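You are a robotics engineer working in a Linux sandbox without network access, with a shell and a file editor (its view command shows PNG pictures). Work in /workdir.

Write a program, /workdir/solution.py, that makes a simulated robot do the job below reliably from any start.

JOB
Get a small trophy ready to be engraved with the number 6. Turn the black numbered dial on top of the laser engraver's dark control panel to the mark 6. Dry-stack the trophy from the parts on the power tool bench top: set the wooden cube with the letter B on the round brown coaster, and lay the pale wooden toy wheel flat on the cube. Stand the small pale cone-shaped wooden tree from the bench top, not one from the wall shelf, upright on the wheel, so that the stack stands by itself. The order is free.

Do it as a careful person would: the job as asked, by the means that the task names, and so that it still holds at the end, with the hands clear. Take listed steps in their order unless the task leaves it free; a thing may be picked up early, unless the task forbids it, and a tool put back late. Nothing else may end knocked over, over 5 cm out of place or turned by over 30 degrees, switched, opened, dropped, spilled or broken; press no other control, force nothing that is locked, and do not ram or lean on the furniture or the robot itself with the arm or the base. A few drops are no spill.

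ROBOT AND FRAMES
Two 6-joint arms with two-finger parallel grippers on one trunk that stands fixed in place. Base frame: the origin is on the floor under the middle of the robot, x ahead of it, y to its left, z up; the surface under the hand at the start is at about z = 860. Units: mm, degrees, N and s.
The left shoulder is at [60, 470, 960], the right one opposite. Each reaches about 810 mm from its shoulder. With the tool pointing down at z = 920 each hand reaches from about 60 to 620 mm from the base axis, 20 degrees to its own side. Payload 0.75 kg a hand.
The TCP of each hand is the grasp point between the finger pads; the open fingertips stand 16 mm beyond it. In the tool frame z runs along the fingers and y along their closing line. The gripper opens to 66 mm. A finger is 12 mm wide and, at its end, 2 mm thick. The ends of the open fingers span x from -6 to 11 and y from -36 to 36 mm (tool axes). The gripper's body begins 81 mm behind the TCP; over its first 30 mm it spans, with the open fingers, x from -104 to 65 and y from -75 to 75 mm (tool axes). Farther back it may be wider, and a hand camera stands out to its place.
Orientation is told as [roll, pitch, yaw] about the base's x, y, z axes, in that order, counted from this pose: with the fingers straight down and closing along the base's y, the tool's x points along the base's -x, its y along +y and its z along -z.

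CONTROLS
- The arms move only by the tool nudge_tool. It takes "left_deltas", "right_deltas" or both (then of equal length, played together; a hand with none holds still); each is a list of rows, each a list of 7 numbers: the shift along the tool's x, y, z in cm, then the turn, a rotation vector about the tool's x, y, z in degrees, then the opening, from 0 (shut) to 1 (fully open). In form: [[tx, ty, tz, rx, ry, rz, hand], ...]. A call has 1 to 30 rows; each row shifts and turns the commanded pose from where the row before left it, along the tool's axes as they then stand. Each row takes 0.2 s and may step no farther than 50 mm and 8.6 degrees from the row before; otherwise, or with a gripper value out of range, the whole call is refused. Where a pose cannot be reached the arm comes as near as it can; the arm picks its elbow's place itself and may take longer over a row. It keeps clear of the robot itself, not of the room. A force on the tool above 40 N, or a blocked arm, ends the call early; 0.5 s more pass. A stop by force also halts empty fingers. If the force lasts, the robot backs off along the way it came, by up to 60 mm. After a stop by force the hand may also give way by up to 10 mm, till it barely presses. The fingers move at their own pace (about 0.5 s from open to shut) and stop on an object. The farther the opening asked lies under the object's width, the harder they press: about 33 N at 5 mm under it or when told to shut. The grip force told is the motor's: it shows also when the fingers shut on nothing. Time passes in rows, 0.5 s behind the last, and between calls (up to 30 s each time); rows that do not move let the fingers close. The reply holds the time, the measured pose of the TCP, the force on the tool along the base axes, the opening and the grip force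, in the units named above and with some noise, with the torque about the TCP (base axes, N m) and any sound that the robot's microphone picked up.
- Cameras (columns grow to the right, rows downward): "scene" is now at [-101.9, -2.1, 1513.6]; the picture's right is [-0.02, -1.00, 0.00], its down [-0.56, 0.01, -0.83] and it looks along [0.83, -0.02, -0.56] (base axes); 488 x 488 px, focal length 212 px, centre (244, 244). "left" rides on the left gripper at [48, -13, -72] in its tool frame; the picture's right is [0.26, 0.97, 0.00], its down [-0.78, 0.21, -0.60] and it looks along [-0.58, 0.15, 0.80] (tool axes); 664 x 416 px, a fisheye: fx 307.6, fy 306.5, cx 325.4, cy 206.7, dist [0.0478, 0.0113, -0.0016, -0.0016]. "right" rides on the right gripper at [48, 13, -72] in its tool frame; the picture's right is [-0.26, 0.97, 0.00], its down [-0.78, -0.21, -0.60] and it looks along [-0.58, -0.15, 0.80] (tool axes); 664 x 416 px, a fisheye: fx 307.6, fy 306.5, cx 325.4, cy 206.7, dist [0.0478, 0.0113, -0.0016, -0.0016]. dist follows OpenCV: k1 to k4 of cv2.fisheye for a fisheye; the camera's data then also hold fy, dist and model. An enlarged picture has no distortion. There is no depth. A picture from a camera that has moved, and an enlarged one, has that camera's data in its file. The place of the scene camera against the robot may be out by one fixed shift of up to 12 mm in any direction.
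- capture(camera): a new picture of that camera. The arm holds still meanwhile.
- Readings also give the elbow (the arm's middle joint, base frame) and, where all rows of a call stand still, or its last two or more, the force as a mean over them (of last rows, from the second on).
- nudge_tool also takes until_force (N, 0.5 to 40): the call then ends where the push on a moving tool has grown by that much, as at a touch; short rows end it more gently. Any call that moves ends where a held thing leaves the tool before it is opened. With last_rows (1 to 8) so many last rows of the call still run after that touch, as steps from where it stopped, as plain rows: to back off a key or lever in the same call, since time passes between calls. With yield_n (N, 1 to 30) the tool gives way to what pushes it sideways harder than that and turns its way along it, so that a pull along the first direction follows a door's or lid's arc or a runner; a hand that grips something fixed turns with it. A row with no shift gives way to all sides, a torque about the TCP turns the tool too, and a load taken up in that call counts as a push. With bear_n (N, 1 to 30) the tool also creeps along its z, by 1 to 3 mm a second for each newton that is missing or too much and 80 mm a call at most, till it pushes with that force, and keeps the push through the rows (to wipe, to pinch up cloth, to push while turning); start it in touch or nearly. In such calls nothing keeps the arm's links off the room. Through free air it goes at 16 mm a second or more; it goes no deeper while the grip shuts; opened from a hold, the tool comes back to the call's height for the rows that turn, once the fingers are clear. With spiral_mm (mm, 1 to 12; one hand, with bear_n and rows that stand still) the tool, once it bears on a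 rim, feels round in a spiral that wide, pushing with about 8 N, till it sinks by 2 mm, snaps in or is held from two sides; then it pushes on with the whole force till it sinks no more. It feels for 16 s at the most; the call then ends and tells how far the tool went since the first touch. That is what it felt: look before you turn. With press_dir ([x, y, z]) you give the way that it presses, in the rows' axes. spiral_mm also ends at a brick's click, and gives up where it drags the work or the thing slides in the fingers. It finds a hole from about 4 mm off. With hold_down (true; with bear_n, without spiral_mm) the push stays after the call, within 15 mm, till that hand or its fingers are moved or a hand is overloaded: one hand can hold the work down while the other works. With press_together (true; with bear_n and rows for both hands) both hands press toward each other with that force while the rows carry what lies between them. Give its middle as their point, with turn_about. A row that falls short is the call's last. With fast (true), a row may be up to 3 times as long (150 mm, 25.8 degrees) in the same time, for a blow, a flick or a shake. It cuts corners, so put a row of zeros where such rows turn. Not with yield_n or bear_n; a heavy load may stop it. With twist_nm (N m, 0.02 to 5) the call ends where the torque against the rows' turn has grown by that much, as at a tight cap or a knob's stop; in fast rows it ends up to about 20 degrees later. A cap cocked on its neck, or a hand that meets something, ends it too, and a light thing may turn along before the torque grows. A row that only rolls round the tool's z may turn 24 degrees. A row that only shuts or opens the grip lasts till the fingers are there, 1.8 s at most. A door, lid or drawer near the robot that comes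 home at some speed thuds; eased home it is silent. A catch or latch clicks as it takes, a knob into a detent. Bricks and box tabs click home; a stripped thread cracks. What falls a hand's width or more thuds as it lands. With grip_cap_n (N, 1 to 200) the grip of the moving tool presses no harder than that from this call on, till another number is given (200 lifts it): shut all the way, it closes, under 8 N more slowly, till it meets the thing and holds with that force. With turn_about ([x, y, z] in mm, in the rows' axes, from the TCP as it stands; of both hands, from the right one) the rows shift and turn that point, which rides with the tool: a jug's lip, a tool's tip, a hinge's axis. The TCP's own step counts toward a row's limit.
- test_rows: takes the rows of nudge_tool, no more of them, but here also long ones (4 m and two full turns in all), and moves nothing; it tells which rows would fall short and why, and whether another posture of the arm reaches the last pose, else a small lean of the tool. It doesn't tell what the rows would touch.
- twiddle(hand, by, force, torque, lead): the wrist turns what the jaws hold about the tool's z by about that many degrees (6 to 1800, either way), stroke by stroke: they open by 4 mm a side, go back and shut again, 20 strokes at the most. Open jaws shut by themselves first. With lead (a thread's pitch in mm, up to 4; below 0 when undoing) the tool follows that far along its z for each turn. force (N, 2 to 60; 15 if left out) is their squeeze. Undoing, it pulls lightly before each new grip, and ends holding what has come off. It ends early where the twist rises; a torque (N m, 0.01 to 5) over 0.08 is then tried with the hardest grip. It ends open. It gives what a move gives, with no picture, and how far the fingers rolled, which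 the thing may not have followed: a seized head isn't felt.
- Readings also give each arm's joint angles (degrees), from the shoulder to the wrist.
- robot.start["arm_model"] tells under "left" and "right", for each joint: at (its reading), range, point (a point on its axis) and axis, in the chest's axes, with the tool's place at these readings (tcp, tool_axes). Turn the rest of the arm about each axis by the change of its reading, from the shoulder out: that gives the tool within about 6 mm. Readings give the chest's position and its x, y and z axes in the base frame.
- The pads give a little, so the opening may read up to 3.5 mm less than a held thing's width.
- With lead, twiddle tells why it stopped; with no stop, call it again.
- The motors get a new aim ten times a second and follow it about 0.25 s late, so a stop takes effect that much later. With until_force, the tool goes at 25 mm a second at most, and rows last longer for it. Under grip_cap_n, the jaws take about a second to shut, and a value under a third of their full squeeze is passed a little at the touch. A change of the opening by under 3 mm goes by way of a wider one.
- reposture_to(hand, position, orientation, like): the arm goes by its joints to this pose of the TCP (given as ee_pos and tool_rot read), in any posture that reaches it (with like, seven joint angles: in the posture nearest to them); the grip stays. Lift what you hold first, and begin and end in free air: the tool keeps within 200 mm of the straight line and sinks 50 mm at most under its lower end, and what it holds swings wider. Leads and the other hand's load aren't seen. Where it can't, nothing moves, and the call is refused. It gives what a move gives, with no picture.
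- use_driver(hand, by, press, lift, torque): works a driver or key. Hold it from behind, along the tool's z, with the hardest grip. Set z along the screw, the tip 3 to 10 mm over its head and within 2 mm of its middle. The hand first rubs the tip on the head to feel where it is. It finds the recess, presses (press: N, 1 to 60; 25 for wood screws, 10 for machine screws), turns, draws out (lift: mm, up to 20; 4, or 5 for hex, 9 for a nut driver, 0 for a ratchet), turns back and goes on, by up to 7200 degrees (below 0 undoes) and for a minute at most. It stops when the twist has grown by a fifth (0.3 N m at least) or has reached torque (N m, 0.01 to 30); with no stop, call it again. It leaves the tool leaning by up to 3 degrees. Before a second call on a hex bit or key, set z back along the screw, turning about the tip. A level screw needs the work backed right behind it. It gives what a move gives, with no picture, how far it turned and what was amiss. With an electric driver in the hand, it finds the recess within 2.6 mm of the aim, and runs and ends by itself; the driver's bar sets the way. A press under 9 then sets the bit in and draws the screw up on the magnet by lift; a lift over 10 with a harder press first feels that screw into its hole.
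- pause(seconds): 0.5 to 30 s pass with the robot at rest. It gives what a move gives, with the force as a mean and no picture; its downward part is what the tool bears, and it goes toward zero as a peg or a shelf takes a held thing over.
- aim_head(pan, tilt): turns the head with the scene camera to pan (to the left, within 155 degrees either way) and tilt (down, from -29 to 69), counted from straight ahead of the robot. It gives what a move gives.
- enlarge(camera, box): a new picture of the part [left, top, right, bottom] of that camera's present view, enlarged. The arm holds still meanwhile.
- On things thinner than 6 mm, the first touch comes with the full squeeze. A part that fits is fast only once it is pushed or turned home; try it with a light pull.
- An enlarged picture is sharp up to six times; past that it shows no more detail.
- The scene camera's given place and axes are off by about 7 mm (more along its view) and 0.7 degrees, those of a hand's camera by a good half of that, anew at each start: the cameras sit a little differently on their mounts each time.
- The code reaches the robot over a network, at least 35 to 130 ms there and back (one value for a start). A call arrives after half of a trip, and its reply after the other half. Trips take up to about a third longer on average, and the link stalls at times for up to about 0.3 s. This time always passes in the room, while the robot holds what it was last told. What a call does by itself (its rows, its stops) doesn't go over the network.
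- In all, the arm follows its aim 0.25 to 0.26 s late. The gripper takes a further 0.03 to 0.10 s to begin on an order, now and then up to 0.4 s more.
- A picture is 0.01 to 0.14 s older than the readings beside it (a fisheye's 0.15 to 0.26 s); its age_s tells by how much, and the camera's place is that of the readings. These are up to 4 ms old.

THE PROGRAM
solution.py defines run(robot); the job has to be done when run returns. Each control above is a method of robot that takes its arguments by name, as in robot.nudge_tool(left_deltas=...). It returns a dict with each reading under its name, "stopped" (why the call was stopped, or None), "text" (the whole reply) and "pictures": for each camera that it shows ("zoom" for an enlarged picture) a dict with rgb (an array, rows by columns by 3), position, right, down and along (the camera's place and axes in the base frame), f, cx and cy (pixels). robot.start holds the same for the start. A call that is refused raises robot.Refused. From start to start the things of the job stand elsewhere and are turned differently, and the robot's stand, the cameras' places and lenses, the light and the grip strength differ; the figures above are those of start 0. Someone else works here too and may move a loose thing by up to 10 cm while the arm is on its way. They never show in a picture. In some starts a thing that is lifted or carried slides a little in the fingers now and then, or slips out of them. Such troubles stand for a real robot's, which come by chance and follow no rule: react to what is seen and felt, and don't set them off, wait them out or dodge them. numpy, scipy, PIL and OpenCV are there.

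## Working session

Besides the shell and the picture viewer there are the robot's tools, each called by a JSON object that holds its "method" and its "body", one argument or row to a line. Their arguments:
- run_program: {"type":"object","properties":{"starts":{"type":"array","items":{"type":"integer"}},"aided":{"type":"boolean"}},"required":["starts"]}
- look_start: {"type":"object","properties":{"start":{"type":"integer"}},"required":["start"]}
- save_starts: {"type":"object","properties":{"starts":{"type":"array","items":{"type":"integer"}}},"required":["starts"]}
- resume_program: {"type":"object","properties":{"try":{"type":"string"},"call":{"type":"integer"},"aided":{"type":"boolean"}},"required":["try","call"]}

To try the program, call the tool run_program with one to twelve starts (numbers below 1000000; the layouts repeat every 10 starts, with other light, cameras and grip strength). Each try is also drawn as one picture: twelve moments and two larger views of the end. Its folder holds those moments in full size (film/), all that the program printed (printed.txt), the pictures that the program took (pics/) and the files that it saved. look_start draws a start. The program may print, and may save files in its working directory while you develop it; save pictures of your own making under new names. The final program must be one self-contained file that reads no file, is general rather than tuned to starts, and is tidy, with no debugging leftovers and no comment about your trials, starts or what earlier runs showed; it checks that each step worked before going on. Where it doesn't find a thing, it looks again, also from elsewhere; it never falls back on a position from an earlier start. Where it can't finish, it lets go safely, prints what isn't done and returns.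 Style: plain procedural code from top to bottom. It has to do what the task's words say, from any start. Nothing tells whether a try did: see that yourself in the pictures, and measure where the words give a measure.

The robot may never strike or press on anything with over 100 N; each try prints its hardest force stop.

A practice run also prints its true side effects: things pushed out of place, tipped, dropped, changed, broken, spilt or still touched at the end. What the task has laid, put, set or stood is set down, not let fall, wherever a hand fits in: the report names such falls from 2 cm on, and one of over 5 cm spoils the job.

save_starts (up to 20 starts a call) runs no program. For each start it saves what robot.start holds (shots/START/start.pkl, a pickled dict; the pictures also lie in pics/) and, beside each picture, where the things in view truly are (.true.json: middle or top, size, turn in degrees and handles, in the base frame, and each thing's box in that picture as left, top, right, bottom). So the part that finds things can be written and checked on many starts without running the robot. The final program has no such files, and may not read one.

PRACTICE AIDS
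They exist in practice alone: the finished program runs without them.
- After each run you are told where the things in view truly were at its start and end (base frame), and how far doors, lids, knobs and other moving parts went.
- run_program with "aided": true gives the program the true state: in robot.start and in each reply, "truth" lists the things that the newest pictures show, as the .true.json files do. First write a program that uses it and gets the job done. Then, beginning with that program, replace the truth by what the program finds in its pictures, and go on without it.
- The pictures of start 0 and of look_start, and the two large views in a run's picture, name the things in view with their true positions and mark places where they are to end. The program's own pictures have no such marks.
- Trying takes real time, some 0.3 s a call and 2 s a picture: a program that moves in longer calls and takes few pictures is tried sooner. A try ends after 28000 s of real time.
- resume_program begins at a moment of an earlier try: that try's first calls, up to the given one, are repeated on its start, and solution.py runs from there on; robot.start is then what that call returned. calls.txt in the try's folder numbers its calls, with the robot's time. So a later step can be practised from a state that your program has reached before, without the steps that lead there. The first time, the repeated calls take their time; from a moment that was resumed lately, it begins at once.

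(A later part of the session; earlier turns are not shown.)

```bash
cd /workdir; ls runs runs/002_start0 runs/002_start0/*; cat runs/002_start0/calls.txt; cut -c1-700 runs/002_start0/printed.txt | head -60
cat > mont.py <<'EOF'
import sys
from PIL import Image, ImageDraw
def mont(files,out,cols=3,w=500):
    ims=[Image.open(f).convert('RGB') for f in files]
    ims=[im.resize((w,int(im.height*w/im.width)),Image.LANCZOS) for im in ims]
    h=max(i.height for i in ims)
    M=Image.new('RGB',(w*min(cols,len(ims)),h*((len(ims)+cols-1)//cols)))
    for i,im in enumerate(ims):
        ImageDraw.Draw(im).text((2,2),'/'.join(files[i].split('/')[-3::2]),fill=(0,255,255))
        M.paste(im,((i%cols)*w,(i//cols)*h))
    M.save(out)
if __name__=='__main__':
    mont(sys.argv[4:],sys.argv[1],int(sys.argv[2]),int(sys.argv[3]))
EOF
python3 mont.py pics/a.png 3 488 $(ls runs/002_start0/pics/*zoom*.png | head -6)
```

```text
runs/002_start0/calls.txt
runs/002_start0/film.png
runs/002_start0/printed.txt
runs/002_start0/solution.py

runs:
002_start0

runs/002_start0:
calls.txt
film
film.png
pics
printed.txt
solution.py

runs/002_start0/film:
00_0s.png
01_0s.png
02_0s.png
03_0s.png
04_0s.png
05_0s.png
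06_4s.png
07_4s.png
08_4s.png
09_4s.png
10_4s.png
11_4s.png

runs/002_start0/pics:
000_left.json
000_left.png
000_right.json
000_right.png
000_scene.json
000_scene.png
001_zoom.json
001_zoom.png
002_zoom.json
002_zoom.png
003_zoom.json
003_zoom.png
004_zoom.json
004_zoom.png
005_zoom.json
005_zoom.png
006_zoom.json
006_zoom.png
010_right.json
010_right.png
011_zoom.json
011_zoom.png
1 0.1 s enlarge
2 0.1 s enlarge
3 0.2 s enlarge
4 0.3 s enlarge
5 0.3 s enlarge
6 0.4 s enlarge
7 1.6 s aim_head
8 1.7 s test_rows
9 3.9 s nudge_tool
10 3.9 s capture
11 4.0 s enlarge
[{'name': 'laser engraver numeral dial', 'centre': [560.0, 130.0, 1064.0], 'handles': [[560.0, 130.0, 1068.0]], 'moves': 'turns', 'axis': [0.0, 0.0, -1.0], 'pivot': [560.0, 130.0, 1050.0], 'now': 90.0, 'shut_open': [0.0, 270.0]}, {'name': 'letter block', 'centre': [371.0, 67.0, 880.0], 'size': [40.0, 40.0, 40.0], 'yaw': -112.0, 'tilt': 0, 'foot_top_z': [860.0, 900.0]}, {'name': 'coaster', 'centre': [451.0, -79.0, 867.0], 'size': [90.0, 90.0, 14.0], 'yaw': -107.0, 'tilt': 0, 'foot_top_z': [860.0, 874.0]}, {'name': 'toy wheel', 'centre': [350.0, -100.0, 867.0], 'size': [48.0, 48.0, 14.0], 'yaw': 90.0, 'tilt': 0, 'foot_top_z': [860.0, 874.0]}, {'name': 'turned tree', 'centre': [380.0, -220.0, 9
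12.20 times; it has an f, cx and cy of its own
{'position': array([-101.9,   -2.1, 1513.6]), 'right': array([-0.0199, -0.9998,  0.    ]), 'down': array([-0.5631,  0.0112, -0.8263]), 'along': array([ 0.8262, -0.0164, -0.5632]), 'f': 2591.2, 'cx': 719.8, 'cy': 244.0, 'age_s': 0.1, 'rgb': (488, 488, 3)} dict_keys(['zoom'])
12.20 times; it has an f, cx and cy of its own
{'position': array([-101.9,   -2.1, 1513.6]), 'right': array([-0.0199, -0.9998,  0.    ]), 'down': array([-0.5631,  0.0112, -0.8263]), 'along': array([ 0.8262, -0.0164, -0.5632]), 'f': 2591.2, 'cx': 524.6, 'cy': -646.6, 'age_s': 0.113, 'rgb': (488, 488, 3)} dict_keys(['zoom'])
12.20 times; it has an f, cx and cy of its own
{'position': array([-101.9,   -2.1, 1513.6]), 'right': array([-0.0199, -0.9998,  0.    ]), 'down': array([-0.5631,  0.0112, -0.8263]), 'along': array([ 0.8262, -0.0164, -0.5632]), 'f': 2591.2, 'cx': -61.0, 'cy': -732.0, 'age_s': 0.117, 'rgb': (488, 488, 3)} dict_keys(['zoom'])
12.20 times; it has an f, cx and cy of its own
{'position': array([-101.9,   -2.1, 1513.6]), 'right': array([-0.0199, -0.9998,  0.    ]), 'down': array([-0.5631,  0.0112, -0.8263]), 'along': array([ 0.8262, -0.0164, -0.5632]), 'f': 2591.2, 'cx': -475.8, 'cy': -536.8, 'age_s': 0.12, 'rgb': (488, 488, 3)} dict_keys(['zoom'])
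12.20 times; it has an f, cx and cy of its own
{'position': array([-101.9,   -2.1, 1513.6]), 'right': array([-0.0199, -0.9998,  0.    ]), 'down': array([-0.563 ,  0.0112, -0.8263]), 'along': array([ 0.8262, -0.0164, -0.5632]), 'f': 2591.2, 'cx': 36.6, 'cy': -451.4, 'age_s': 0.123, 'rgb': (488, 488, 3)} dict_keys(['zoom'])
4.07 times; it has an f, cx and cy of its own
{'position': array([-101.9,   -2.1, 1513.6]), 'right': array([-0.0199, -0.9998,  0.    ]), 'down': array([-0.5631,  0.0112, -0.8263]), 'along': array([ 0.8262, -0.0164, -0.5632]), 'f': 863.7, 'cx': 142.3, 'cy': -81.3, 'age_s': 0.126, 'rgb': (488, 488, 3)} dict_keys(['zoom'])
clock: 1.6
left_ee_pos: [300.5, 469.9, 1157.7]
left_tool_rot: [0.0, 0.4, 0.2]
left_wrist_force: [-0.8, -0.8, -1.3]
left_ft_torque: [0.0, -0.24, -0.01]
left_grip_width: 66.1
left_grip_force: 0.0
left_joint angles: [0.0, -19.2, 0.0, 90.8, 0.0, 108.9, 0.2]
left_elbow: [16.9, 470.2, 1263.1]
right_ee_pos: [300.4, -470.2, 1158.3]
right_tool_rot: [-0.1, 0.4, -0.2]
right_wrist_force: [-1.1, -0.4, -1.9]
right_ft_torque: [0.03, -0.26, 0.09]
right_grip_width: 66.1
right_grip_force: 0.1
right_joint angles: [0.0, -19.2, 0.0, 90.7, -0.1, 108.9, 0.2]
right_elbow: [17.9, -470.1, 1262.9]
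chest position: [0.0, 0.0, 960.0]
chest axes: [[1.0, 0.0, 0.0], [0.0, 1.0, 0.0], [0.0, 0.0, 1.0]]
head pan, tilt: [0.0, 48.0] dict_keys([])
{'stopped': None, 'text': 'left hand would fall short: row 1 (row 1: the arm is stretched; short by 9.0 mm and 0.0 degrees; no clear posture reaches the last pose from here; it does with the tool turned by [-30.0, 0.0, 0.0] degrees about the base axes)', 'left hand would fall short': 'row 1 (row 1: the arm is stretched; short by 9.0 mm and 0.0 degrees; no clear posture reaches the last pose from here; it does with the tool turned by [-30.0, 0.0, 0.0] degrees about the base axes)', 'truth': [{'name': 'laser engraver numeral dial', 'centre': [560.0, 130.0, 1064.0], 'handles': [[560.0, 130.0, 1068.0]], 'moves': 'turns', 'axis': [0.0, 0.0, -1.0], 'pivot': [560.0, 130.0, 1050.0], 'now': 90.0, 'sh
clock: 3.9
left_ee_pos: [300.5, 469.9, 1157.7]
left_tool_rot: [0.0, 0.5, 0.2]
left_wrist_force: [-0.9, 1.1, -1.1]
left_ft_torque: [0.01, -0.19, 0.02]
left_grip_width: 66.1
left_grip_force: 0.0
left_joint angles: [0.0, -19.2, 0.0, 90.8, 0.0, 108.9, 0.2]
left_elbow: [18.0, 470.0, 1263.0]
right_ee_pos: [300.5, -232.5, 1156.8]
right_tool_rot: [-0.5, 0.4, -0.2]
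right_wrist_force: [-9.8, -9.8, -13.3]
right_ft_torque: [0.29, -0.26, 0.1]
right_grip_width: 66.1
right_grip_force: 0.0
right_joint angles: [44.7, -0.6, 0.0, 72.0, -0.1, 109.3, 44.9]
right_elbow: [99.9, -429.9, 1261.2]
right joints allow a turn about the tool's z of: [130.0, -220.0]
chest position: [0.0, 0.0, 960.0]
chest axes: [[1.0, 0.0, 0.0], [0.0, 1.0, 0.0], [0.0, 0.0, 1.0]]
head pan, tilt: [0.0, 48.0] dict_keys([]) dict_keys(['stopped', 'text', 'clock', 'left_ee_pos', 'left_tool_rot', 'left_wrist_force', 'left_ft_torque', 'left_grip_width', 'left_grip_force', 'left_joint angles', 'left_elbow', 'right_ee_pos', 'right_tool_rot', 'right_wrist_force', 'right_ft_torque', 'right_grip_width', 'right_grip_force', 'right_joint angles', 'right_elbow', "right joints allow a turn about the tool's z of", 'chest position', 'chest axes', 'head pan, tilt', 'truth', 'pictures'])
taken dict_keys(['right'])
2.33 times; it has an f, cx and cy of its own
{'position': array([ 252.8, -218.9, 1231.1]), 'right': array([ 0.261 ,  0.9653, -0.0097]), 'down': array([ 0.7783, -0.2044,  0.5937]), 'along': array([ 0.571 , -0.1626, -0.8047]), 'f': 717.6, 'cx': 333.0, 'cy': 422.7, 'age_s': 0.19, 'rgb': (664, 664, 3)}
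```

View /workdir/pics/a.png

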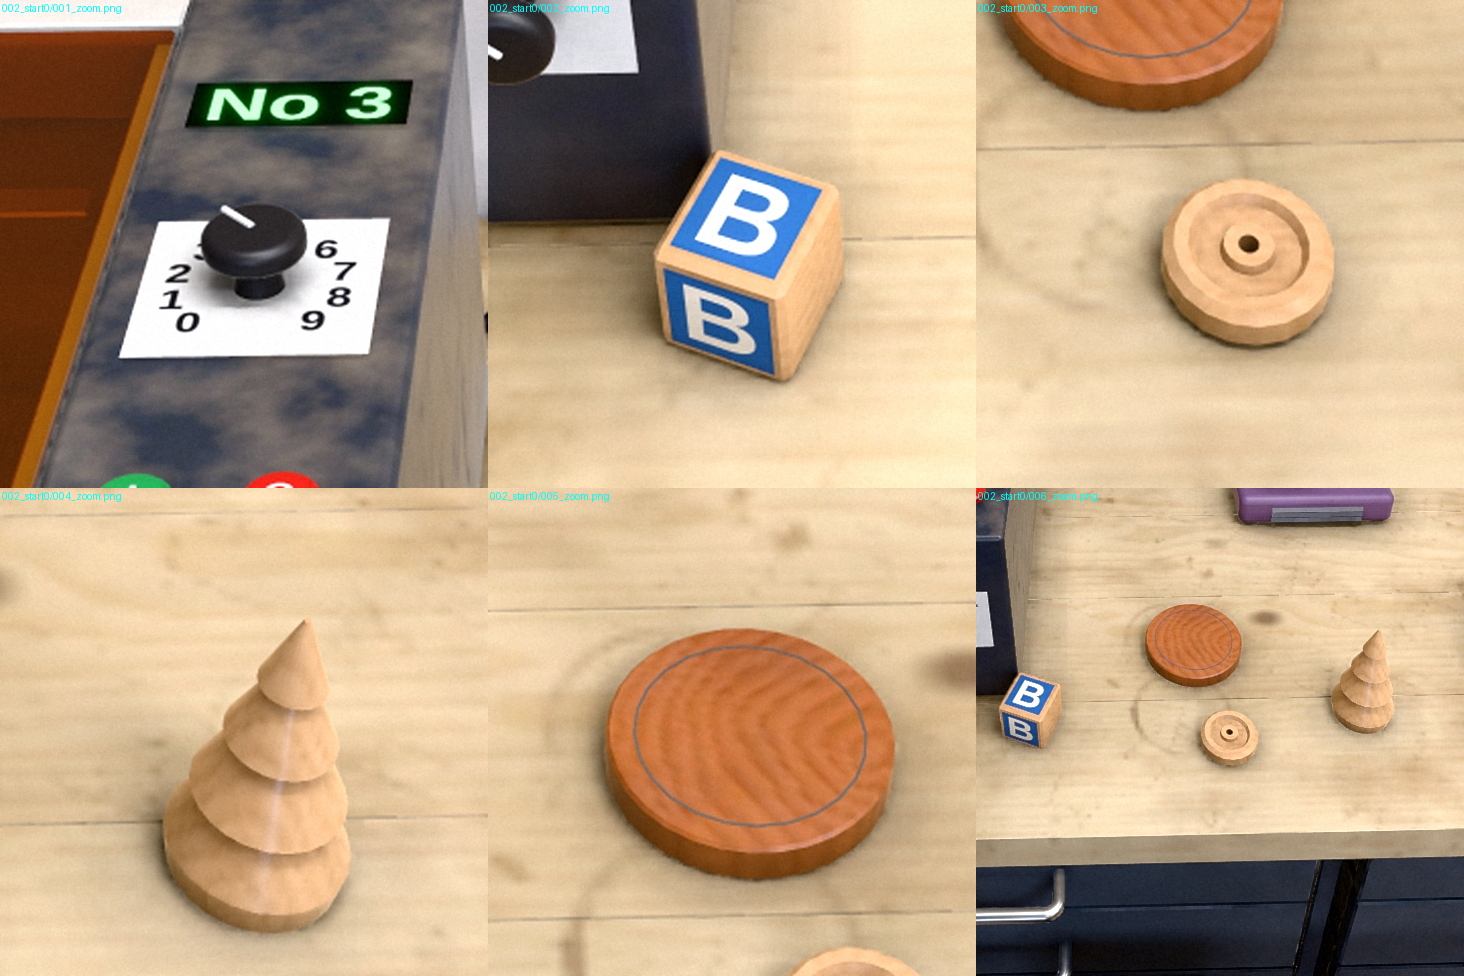

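```bash
cd /workdir; python3 mont.py pics/a.png 2 664 runs/002_start0/pics/010_right.png runs/002_start0/pics/011_zoom.png
```

```text
(no output)
```

View /workdir/pics/a.png

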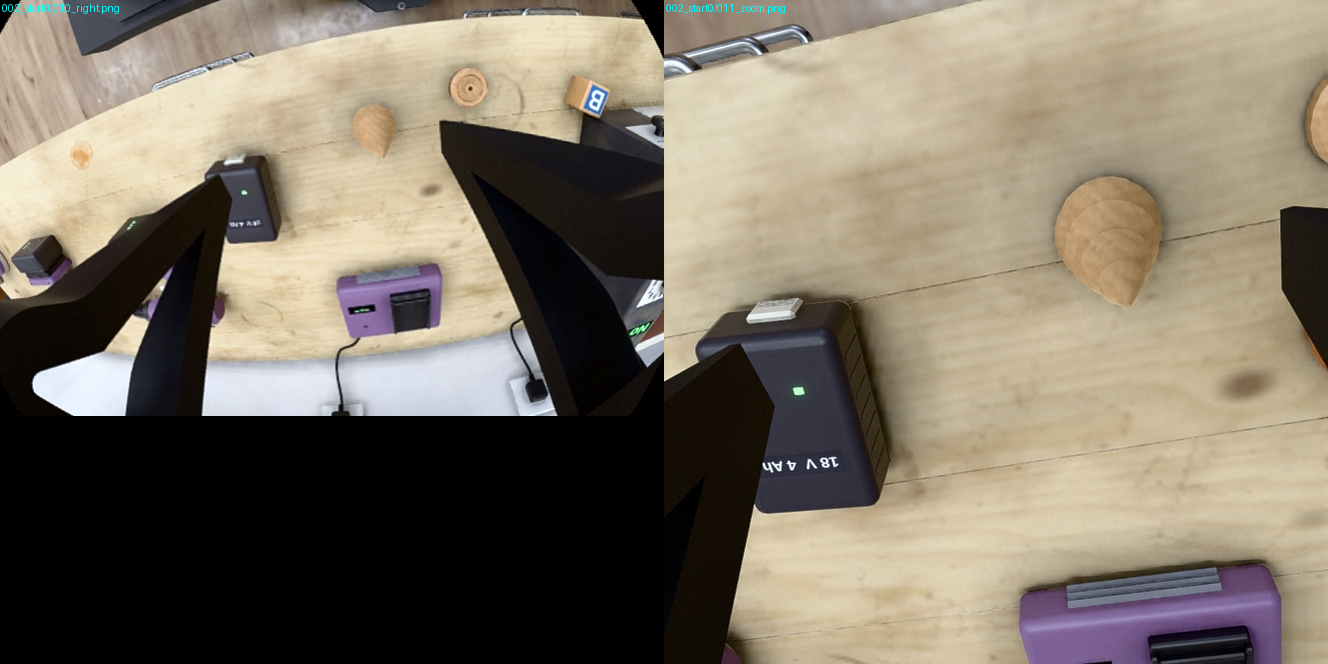

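View /workdir/runs/002_start0/film.png

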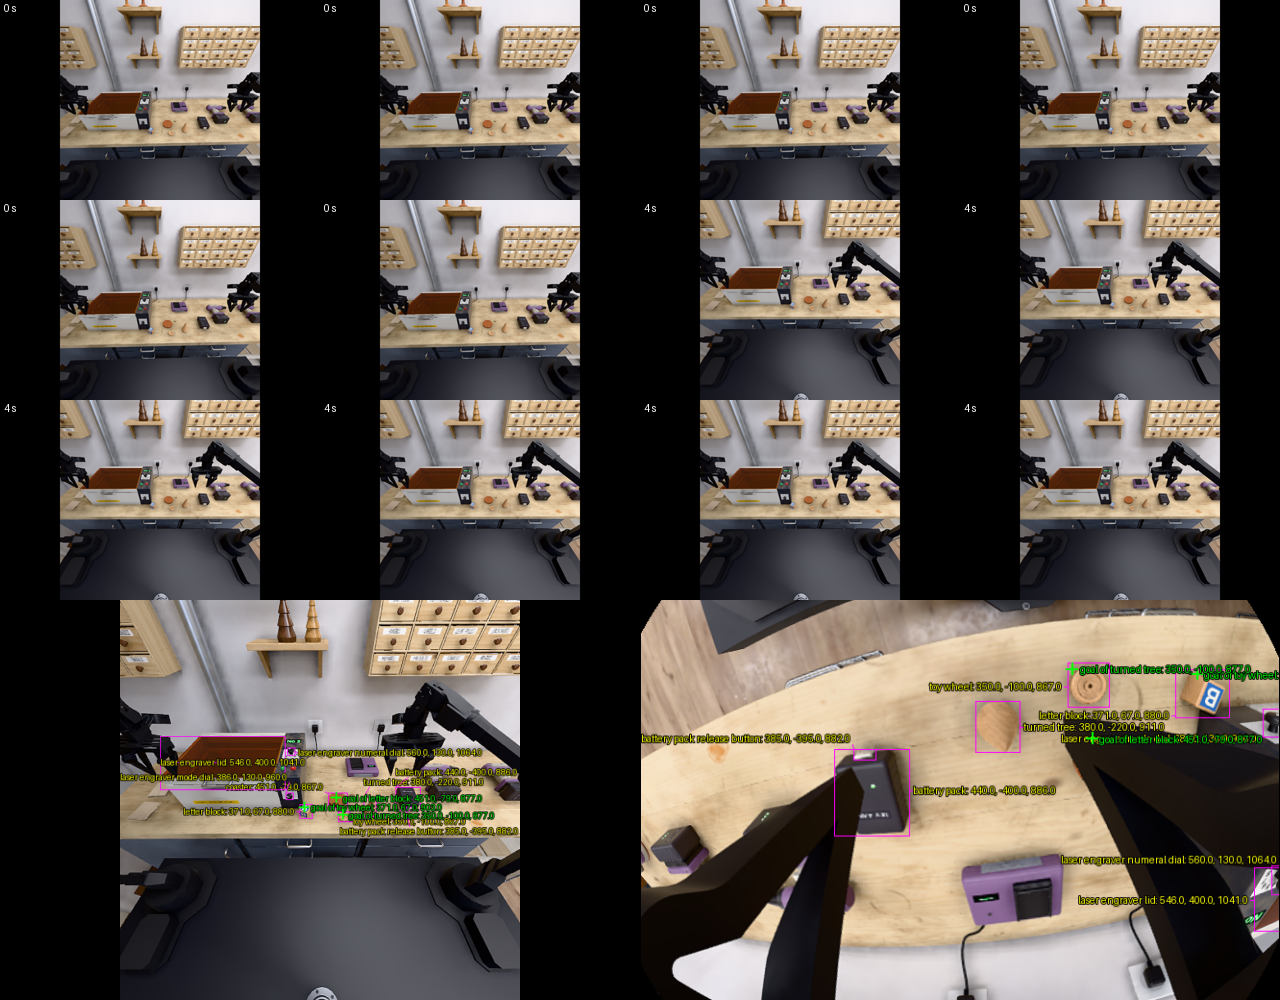

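```bash
cd /workdir; mkdir -p dev; cat > dev/base0.py <<'EOF'
import numpy as np, pickle, cv2
from scipy.spatial.transform import Rotation as Rot
R0=np.diag([-1.,1,-1])
def rpy(a): return Rot.from_euler('xyz',a,degrees=True).as_matrix()@R0
def lean(az,tilt,roll=0): return Rot.from_euler('ZY',[az,-tilt],degrees=True).as_matrix()@R0@Rot.from_euler('z',roll,degrees=True).as_matrix()
LOG=[]
S={}
def note(tag,r):
    e={k:v for k,v in r.items() if k not in('text',)}
    e['tag']=tag; e['cmd']={h:(S[h][0].copy(),S[h][1].copy()) for h in('left','right')}
    e['read']=S['last']
    LOG.append(e)
def init(robot):
    S['robot']=robot; S['last']={k:v for k,v in robot.start.items() if k not in('pictures','truth')}
    for h in('left','right'):
        S[h]=[np.array(robot.start[h+'_ee_pos']),rpy(robot.start[h+'_tool_rot']),1.0]
    note('start',robot.start)
def go(h,p,R=None,g=None,step=30,still=1,**kw):
    p0,Ra,g0=S[h]; p=np.array(p,float)
    if R is None:R=Ra
    if g is None:g=g0
    rv=Rot.from_matrix(Ra.T@R).as_rotvec()
    n=int(max(1,np.ceil(np.linalg.norm(p-p0)/step),np.ceil(np.degrees(np.linalg.norm(rv))/7)))
    rows=[];Rc=Ra
    for i in range(n):
        rows.append(list(Rc.T@(p-p0)/n/10)+list(np.degrees(rv)/n)+[g]); Rc=Rc@Rot.from_rotvec(rv/n).as_matrix()
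    rows+=[[0]*6+[g]]*still
    rows=[[float(x) for x in r] for r in rows]
    for i in range(0,len(rows),30):
        r=S['robot'].nudge_tool(**{h+'_deltas':rows[i:i+30]},**kw)
    S[h]=[p,R,g]; S['last']={k:v for k,v in r.items() if k not in('pictures','truth')}
    dr=np.degrees(Rot.from_matrix(rpy(r[h+'_tool_rot'])@R.T).as_rotvec())
    print(h,'go',p.round(1),'err',(np.array(r[h+'_ee_pos'])-p).round(1),dr.round(1),'F',r[h+'_wrist_force'],'w',r[h+'_grip_width'],r[h+'_grip_force'],'q',r[h+'_joint angles'],r['stopped'])
    note('go',r)
    return r
def proj(p,X):
    d=np.asarray(X,float)-p['position']
    return np.array([p['cx']+p['f']*d@p['right']/(d@p['along']),p['cy']+p['f']*d@p['down']/(d@p['along'])])
def snap(cam,tag=''):
    r=S['robot'].capture(camera=cam); note('pic '+tag,r); return r['pictures'][cam]
def zoom(p,X,h,tag='',cam='scene'):
    u=np.clip(proj(p,X),h,488-h)
    r=S['robot'].enlarge(camera=cam,box=[int(u[0]-h),int(u[1]-h),int(u[0]+h),int(u[1]+h)]); note('zoom '+tag,r); return r['pictures']['zoom']
def save(): pickle.dump(LOG,open('log.pkl','wb'))
EOF
cat > dev/e1.py <<'EOF'
def run(robot):
    init(robot)
    robot.aim_head(pan=-10,tilt=25)
    p=snap('scene')
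    P=np.array([380,-130,1200.])
    # views of the gripper
    for az,tilt,roll in [(0,20,0),(90,0,0),(90,30,0),(60,60,0),(60,60,90),(60,60,-90)]:
        R=lean(az,tilt,roll)
        go('right',P,R)
        zoom(p,P-R[:,2]*100,75)
    go('right',P,lean(60,60,0),g=0,still=4)
    zoom(p,P-R[:,2]*100,75); snap('right')
    go('right',P,lean(60,60,0),g=0.5,still=4); snap('right')
    go('right',P,lean(60,60,0),g=1,still=4); snap('right')
    save()
EOF
cat dev/base0.py dev/e1.py > solution.py
```

```text
(no output)
```

{"method": "run_program", "body": {
  "starts": [2]
}}

```text
start 2: the program ran to its end; ended at 27 s after 21 calls; force stops 0; side effects: none; picture: runs/003_start2/film.png
truly, at the start (base frame, mm): laser engraver numeral dial middle [660.0, 230.0, 1064.0], turned to 90.0 degrees (shut 0.0, open 270.0); letter block middle [546.0, 132.0, 880.0], turned -118.0 degrees; coaster middle [627.0, -125.0, 867.0], turned -100.0 degrees; toy wheel middle [450.0, 0.0, 867.0], turned 90.0 degrees; turned tree middle [480.0, -120.0, 911.0], turned 90.0 degrees; laser engraver mode dial middle [486.0, 230.0, 960.0], turned to -0.0 degrees (shut 0.0, open 90.0); laser engraver lid middle [646.0, 500.0, 1041.0], turned to -0.0 degrees (shut 0.0, open 92.0); battery pack middle [568.0, -480.0, 897.0], turned -139.0 degrees; battery pack release button middle [485.0, -295.0, 882.0], turned to -0.0 degrees (shut 0.0, open 12.0); laser engraver stop button middle [550.0, 210.0, 1054.0], slid to -0.0 (shut 0.0, open 4.0); battery pack middle [540.0, -300.0, 886.0], turned -95.0 degrees
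truly, at the end (base frame, mm): laser engraver numeral dial middle [660.0, 230.0, 1064.0], turned to 90.0 degrees (shut 0.0, open 270.0); letter block middle [546.0, 132.0, 880.0], turned -118.0 degrees; coaster middle [627.0, -125.0, 867.0], turned -100.0 degrees; toy wheel middle [450.0, 0.0, 867.0], turned 90.0 degrees; turned tree middle [480.0, -120.0, 911.0], turned 90.0 degrees; laser engraver start button middle [550.0, 250.0, 1054.0], slid to -0.0 (shut 0.0, open 4.0); battery pack release button middle [485.0, -295.0, 882.0], turned to -0.0 degrees (shut 0.0, open 12.0); laser engraver mode dial middle [486.0, 230.0, 960.0], turned to -0.0 degrees (shut 0.0, open 90.0); laser engraver lid middle [646.0, 500.0, 1041.0], turned to -0.0 degrees (shut 0.0, open 92.0); laser engraver stop button middle [550.0, 210.0, 1054.0], slid to -0.0 (shut 0.0, open 4.0); battery pack middle [540.0, -300.0, 886.0], turned -95.0 degrees
truly, parts that move: laser engraver numeral dial turns from 0 (shut) to 270 (open) degrees: 90 at the start, 90 to 90 on the way, 90 at the end; laser engraver mode dial turns from 0 (shut) to 90 (open) degrees: -0 at the start, -0 to -0 on the way, -0 at the end; laser engraver lid turns from 0 (shut) to 92 (open) degrees: -0 at the start, -0 to -0 on the way, -0 at the end; battery pack release button turns from 0 (shut) to 12 (open) degrees: -0 at the start, -0 to -0 on the way, -0 at the end; laser engraver stop button slides from 0 (shut) to 4 (open) mm: -0 at the start, -0 to -0 on the way, -0 at the end; laser engraver start button slides from 0 (shut) to 4 (open) mm: -0 at the start, -0 to -0 on the way, -0 at the end
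right go [ 380. -130. 1200.] err [ 0.3  1.  -1.6] [-0.5 -0.  -0.2] F [-10.2, -15.7, -14.9] w 66.0 0.0 q [53.6, 27.5, 0.0, 23.8, -18.1, 115.8, 43.9] None
right go [ 380. -130. 1200.] err [-1.9  1.9 -2. ] [ 11.  -11.6 -63.9] F [-2.5, -2.4, -0.7] w 66.0 0.0 q [51.2, 31.4, 0.0, 15.3, -11.2, 121.0, 18.6] None
right go [ 380. -130. 1200.] err [  1.9   5.  -14.5] [  9.  -11.3 -63.2] F [10.0, 14.0, 10.6] w 66.0 0.0 q [56.7, 0.6, 0.0, 75.5, -25.4, 68.6, 30.7] None
right go [ 380. -130. 1200.] err [-3.4  0.5  0.7] [ 11.4 -11.4 -63.3] F [2.7, -0.1, 4.3] w 66.0 0.0 q [70.3, 1.7, 0.0, 89.2, -74.2, 72.6, 90.6] None
right go [ 380. -130. 1200.] err [-2.4  1.2 -2.8] [  6.3 -13.9 -61.4] F [-2.2, -4.0, 0.1] w 66.0 0.0 q [70.2, 2.1, 0.0, 89.3, -74.2, 72.7, 175.3] None
right go [ 380. -130. 1200.] err [-2.1  1.2 -3.6] [  6.4 -13.6 -61.7] F [-0.9, -5.0, -2.1] w 66.0 0.0 q [70.2, 2.2, 0.0, 89.1, -74.0, 72.8, -4.5] None
right go [ 380. -130. 1200.] err [-2.   1.4 -3.7] [  6.1 -13.6 -61.5] F [-3.0, -6.9, -2.6] w 0.0 25.8 q [70.2, 2.2, 0.0, 89.0, -73.8, 72.8, 85.0] None
right go [ 380. -130. 1200.] err [-1.9  1.4 -3.7] [  6.1 -13.6 -61.6] F [-2.9, -4.4, -0.6] w 33.1 0.1 q [70.1, 2.2, 0.0, 89.0, -73.8, 72.8, 85.1] None
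right go [ 380. -130. 1200.] err [-1.8  1.5 -3.7] [  6.2 -13.6 -61.6] F [-2.8, -3.6, -0.6] w 66.0 0.0 q [70.1, 2.3, 0.0, 89.0, -73.8, 72.8, 85.1] None
```

```bash
cd /workdir; ls runs/003_start2; python3 mont.py pics/a.png 3 488 $(ls runs/003_start2/pics/*zoom*.png | head -6); python3 mont.py pics/b.png 2 664 $(ls runs/003_start2/pics/*right*.png)
```

```text
calls.txt
film
film.png
log.pkl
pics
printed.txt
solution.py
```

View /workdir/pics/a.png

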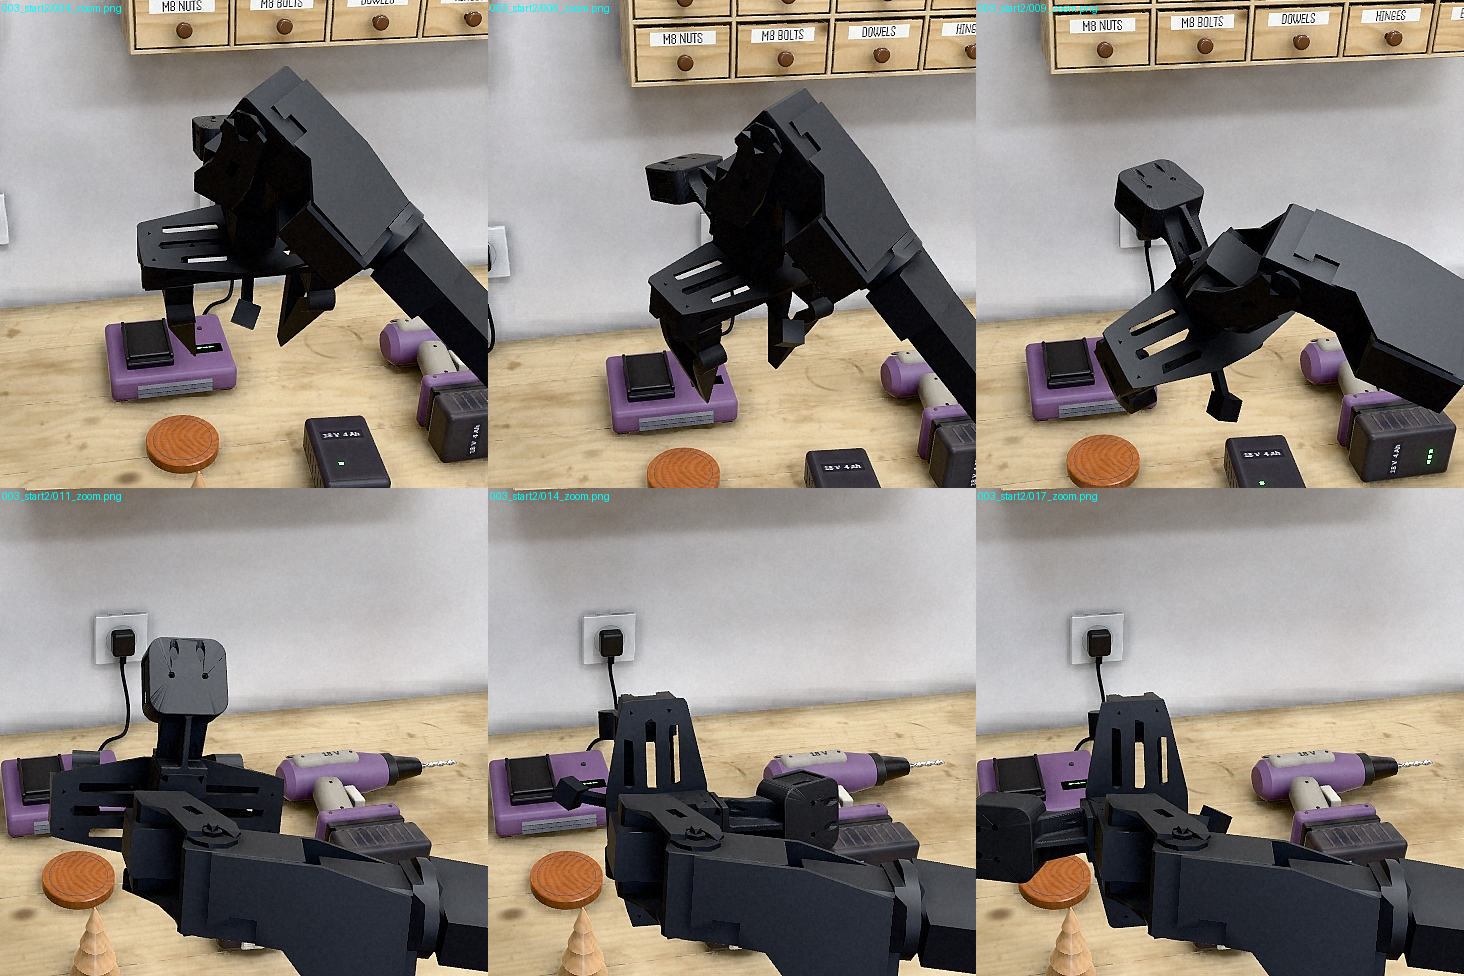

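View /workdir/pics/b.png

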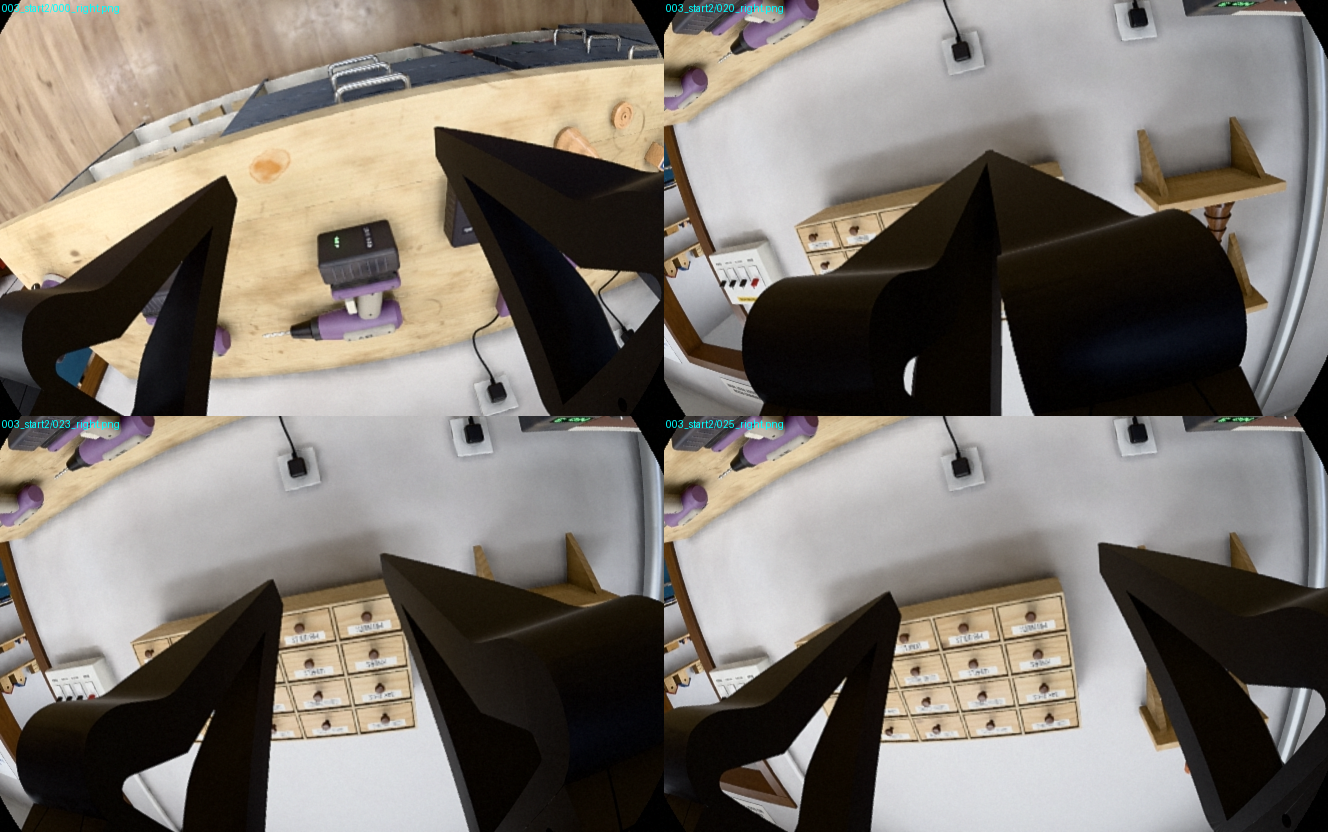

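```bash
cd /workdir; cat >> dev/base0.py <<'EOF'
def Rz(a): return Rot.from_euler('z',a).as_matrix()
def Ry(a): return Rot.from_euler('y',a).as_matrix()
def ik(h,p,R):
    s=1 if h=='right' else -1
    W=np.asarray(p,float)-199.7*R[:,2]-np.array([60,-470*s,960.])
    a1=np.arctan2(W[1],W[0]); r=np.hypot(W[0],W[1]); d=np.linalg.norm(W)
    c=(d*d-305.9**2-300**2)/(2*305.9*300)
    if c>1: return None
    b=np.arccos(c); u=np.arctan2(r,W[2])-np.arctan2(300*np.sin(b),305.9+300*np.cos(b))
    M=(Rz(a1)@Ry(u+b)).T@R
    a6=np.arccos(M[2,2]); a5=np.arctan2(M[1,2],M[0,2]); a7=np.arctan2(M[2,1],-M[2,0])
    q=np.degrees([s*a1,u,0,b,s*a5,a6,s*a7])+[0,-11.23,0,11.23,0,0,0]
    if q[1]>70 or q[5]>126: return None
    return q
def path_ok(h,p0,Ra,p,R):
    rv=Rot.from_matrix(Ra.T@R).as_rotvec()
    return all(ik(h,p0+(np.array(p)-p0)*t,Ra@Rot.from_rotvec(rv*t).as_matrix()) is not None for t in np.linspace(0,1,20))
def tiles(xs,ys,h=50):
    p=snap('scene')
    for x in xs:
        for y in ys: zoom(p,[x,y,860],h,'tile')
EOF
cat > dev/e2.py <<'EOF'
def run(robot):
    init(robot)
    tr={t['name']:np.array(t['centre']) for t in robot.start['truth']}
    w=tr['toy wheel']; co=tr['coaster']; cu=tr['letter block']; te=tr['turned tree']
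    robot.aim_head(pan=0,tilt=47)
    tiles([360,600],w[1]+np.array([-220,0,220]),45)
    def G(h,p,R,pic=True,**k):
        if not path_ok(h,S[h][0],S[h][1],p,R): print('unreachable',p); return
        go(h,p,R,still=2,**k)
        if pic: snap(h)
    def az(h,p): return np.degrees(np.arctan2(p[1]+(470 if h=='right' else -470),p[0]-60))
    h='right'
    a=az(h,w)
    G(h,[w[0],w[1],1050],lean(a,20))
    for dz,da,t in [(120,0,0),(60,0,0),(60,0,20),(60,0,40),(60,-30,30),(60,30,30),(60,60,10),(60,-50,10),(30,0,15),(60,0,15),(120,0,15)]:
        G(h,w+[0,0,dz],lean(a+da,t))
    G(h,[w[0],w[1],1030],lean(a,30))
    a=az(h,co)
    G(h,[co[0],co[1],1030],lean(a,45))
    for dz,da,t in [(100,0,40),(70,0,40),(70,0,30),(100,0,40)]:
        G(h,co+[0,0,dz],lean(a+da,t))
    G(h,[co[0],co[1],1040],lean(a,45))
    P=np.array([350,-100,1150.])
    G(h,P,lean(50,45),pic=False)
    p=snap('scene')
    v=P-p['position']; v/=np.linalg.norm(v); z=np.array([-v[1],v[0],0]); z/=np.linalg.norm(z)
    x=np.cross(v,z)
    for R in [np.c_[np.cross(-v,z),-v,z],np.c_[v,np.cross(z,v),z],np.c_[x,v,z]]:
        G(h,P+z*30,R,pic=False); zoom(p,P-z*50,60,'grip'); zoom(p,P+z*0,25,'grip')
    save()
EOF
cat dev/base0.py dev/e2.py > solution.py
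```

```text
(no output)
```

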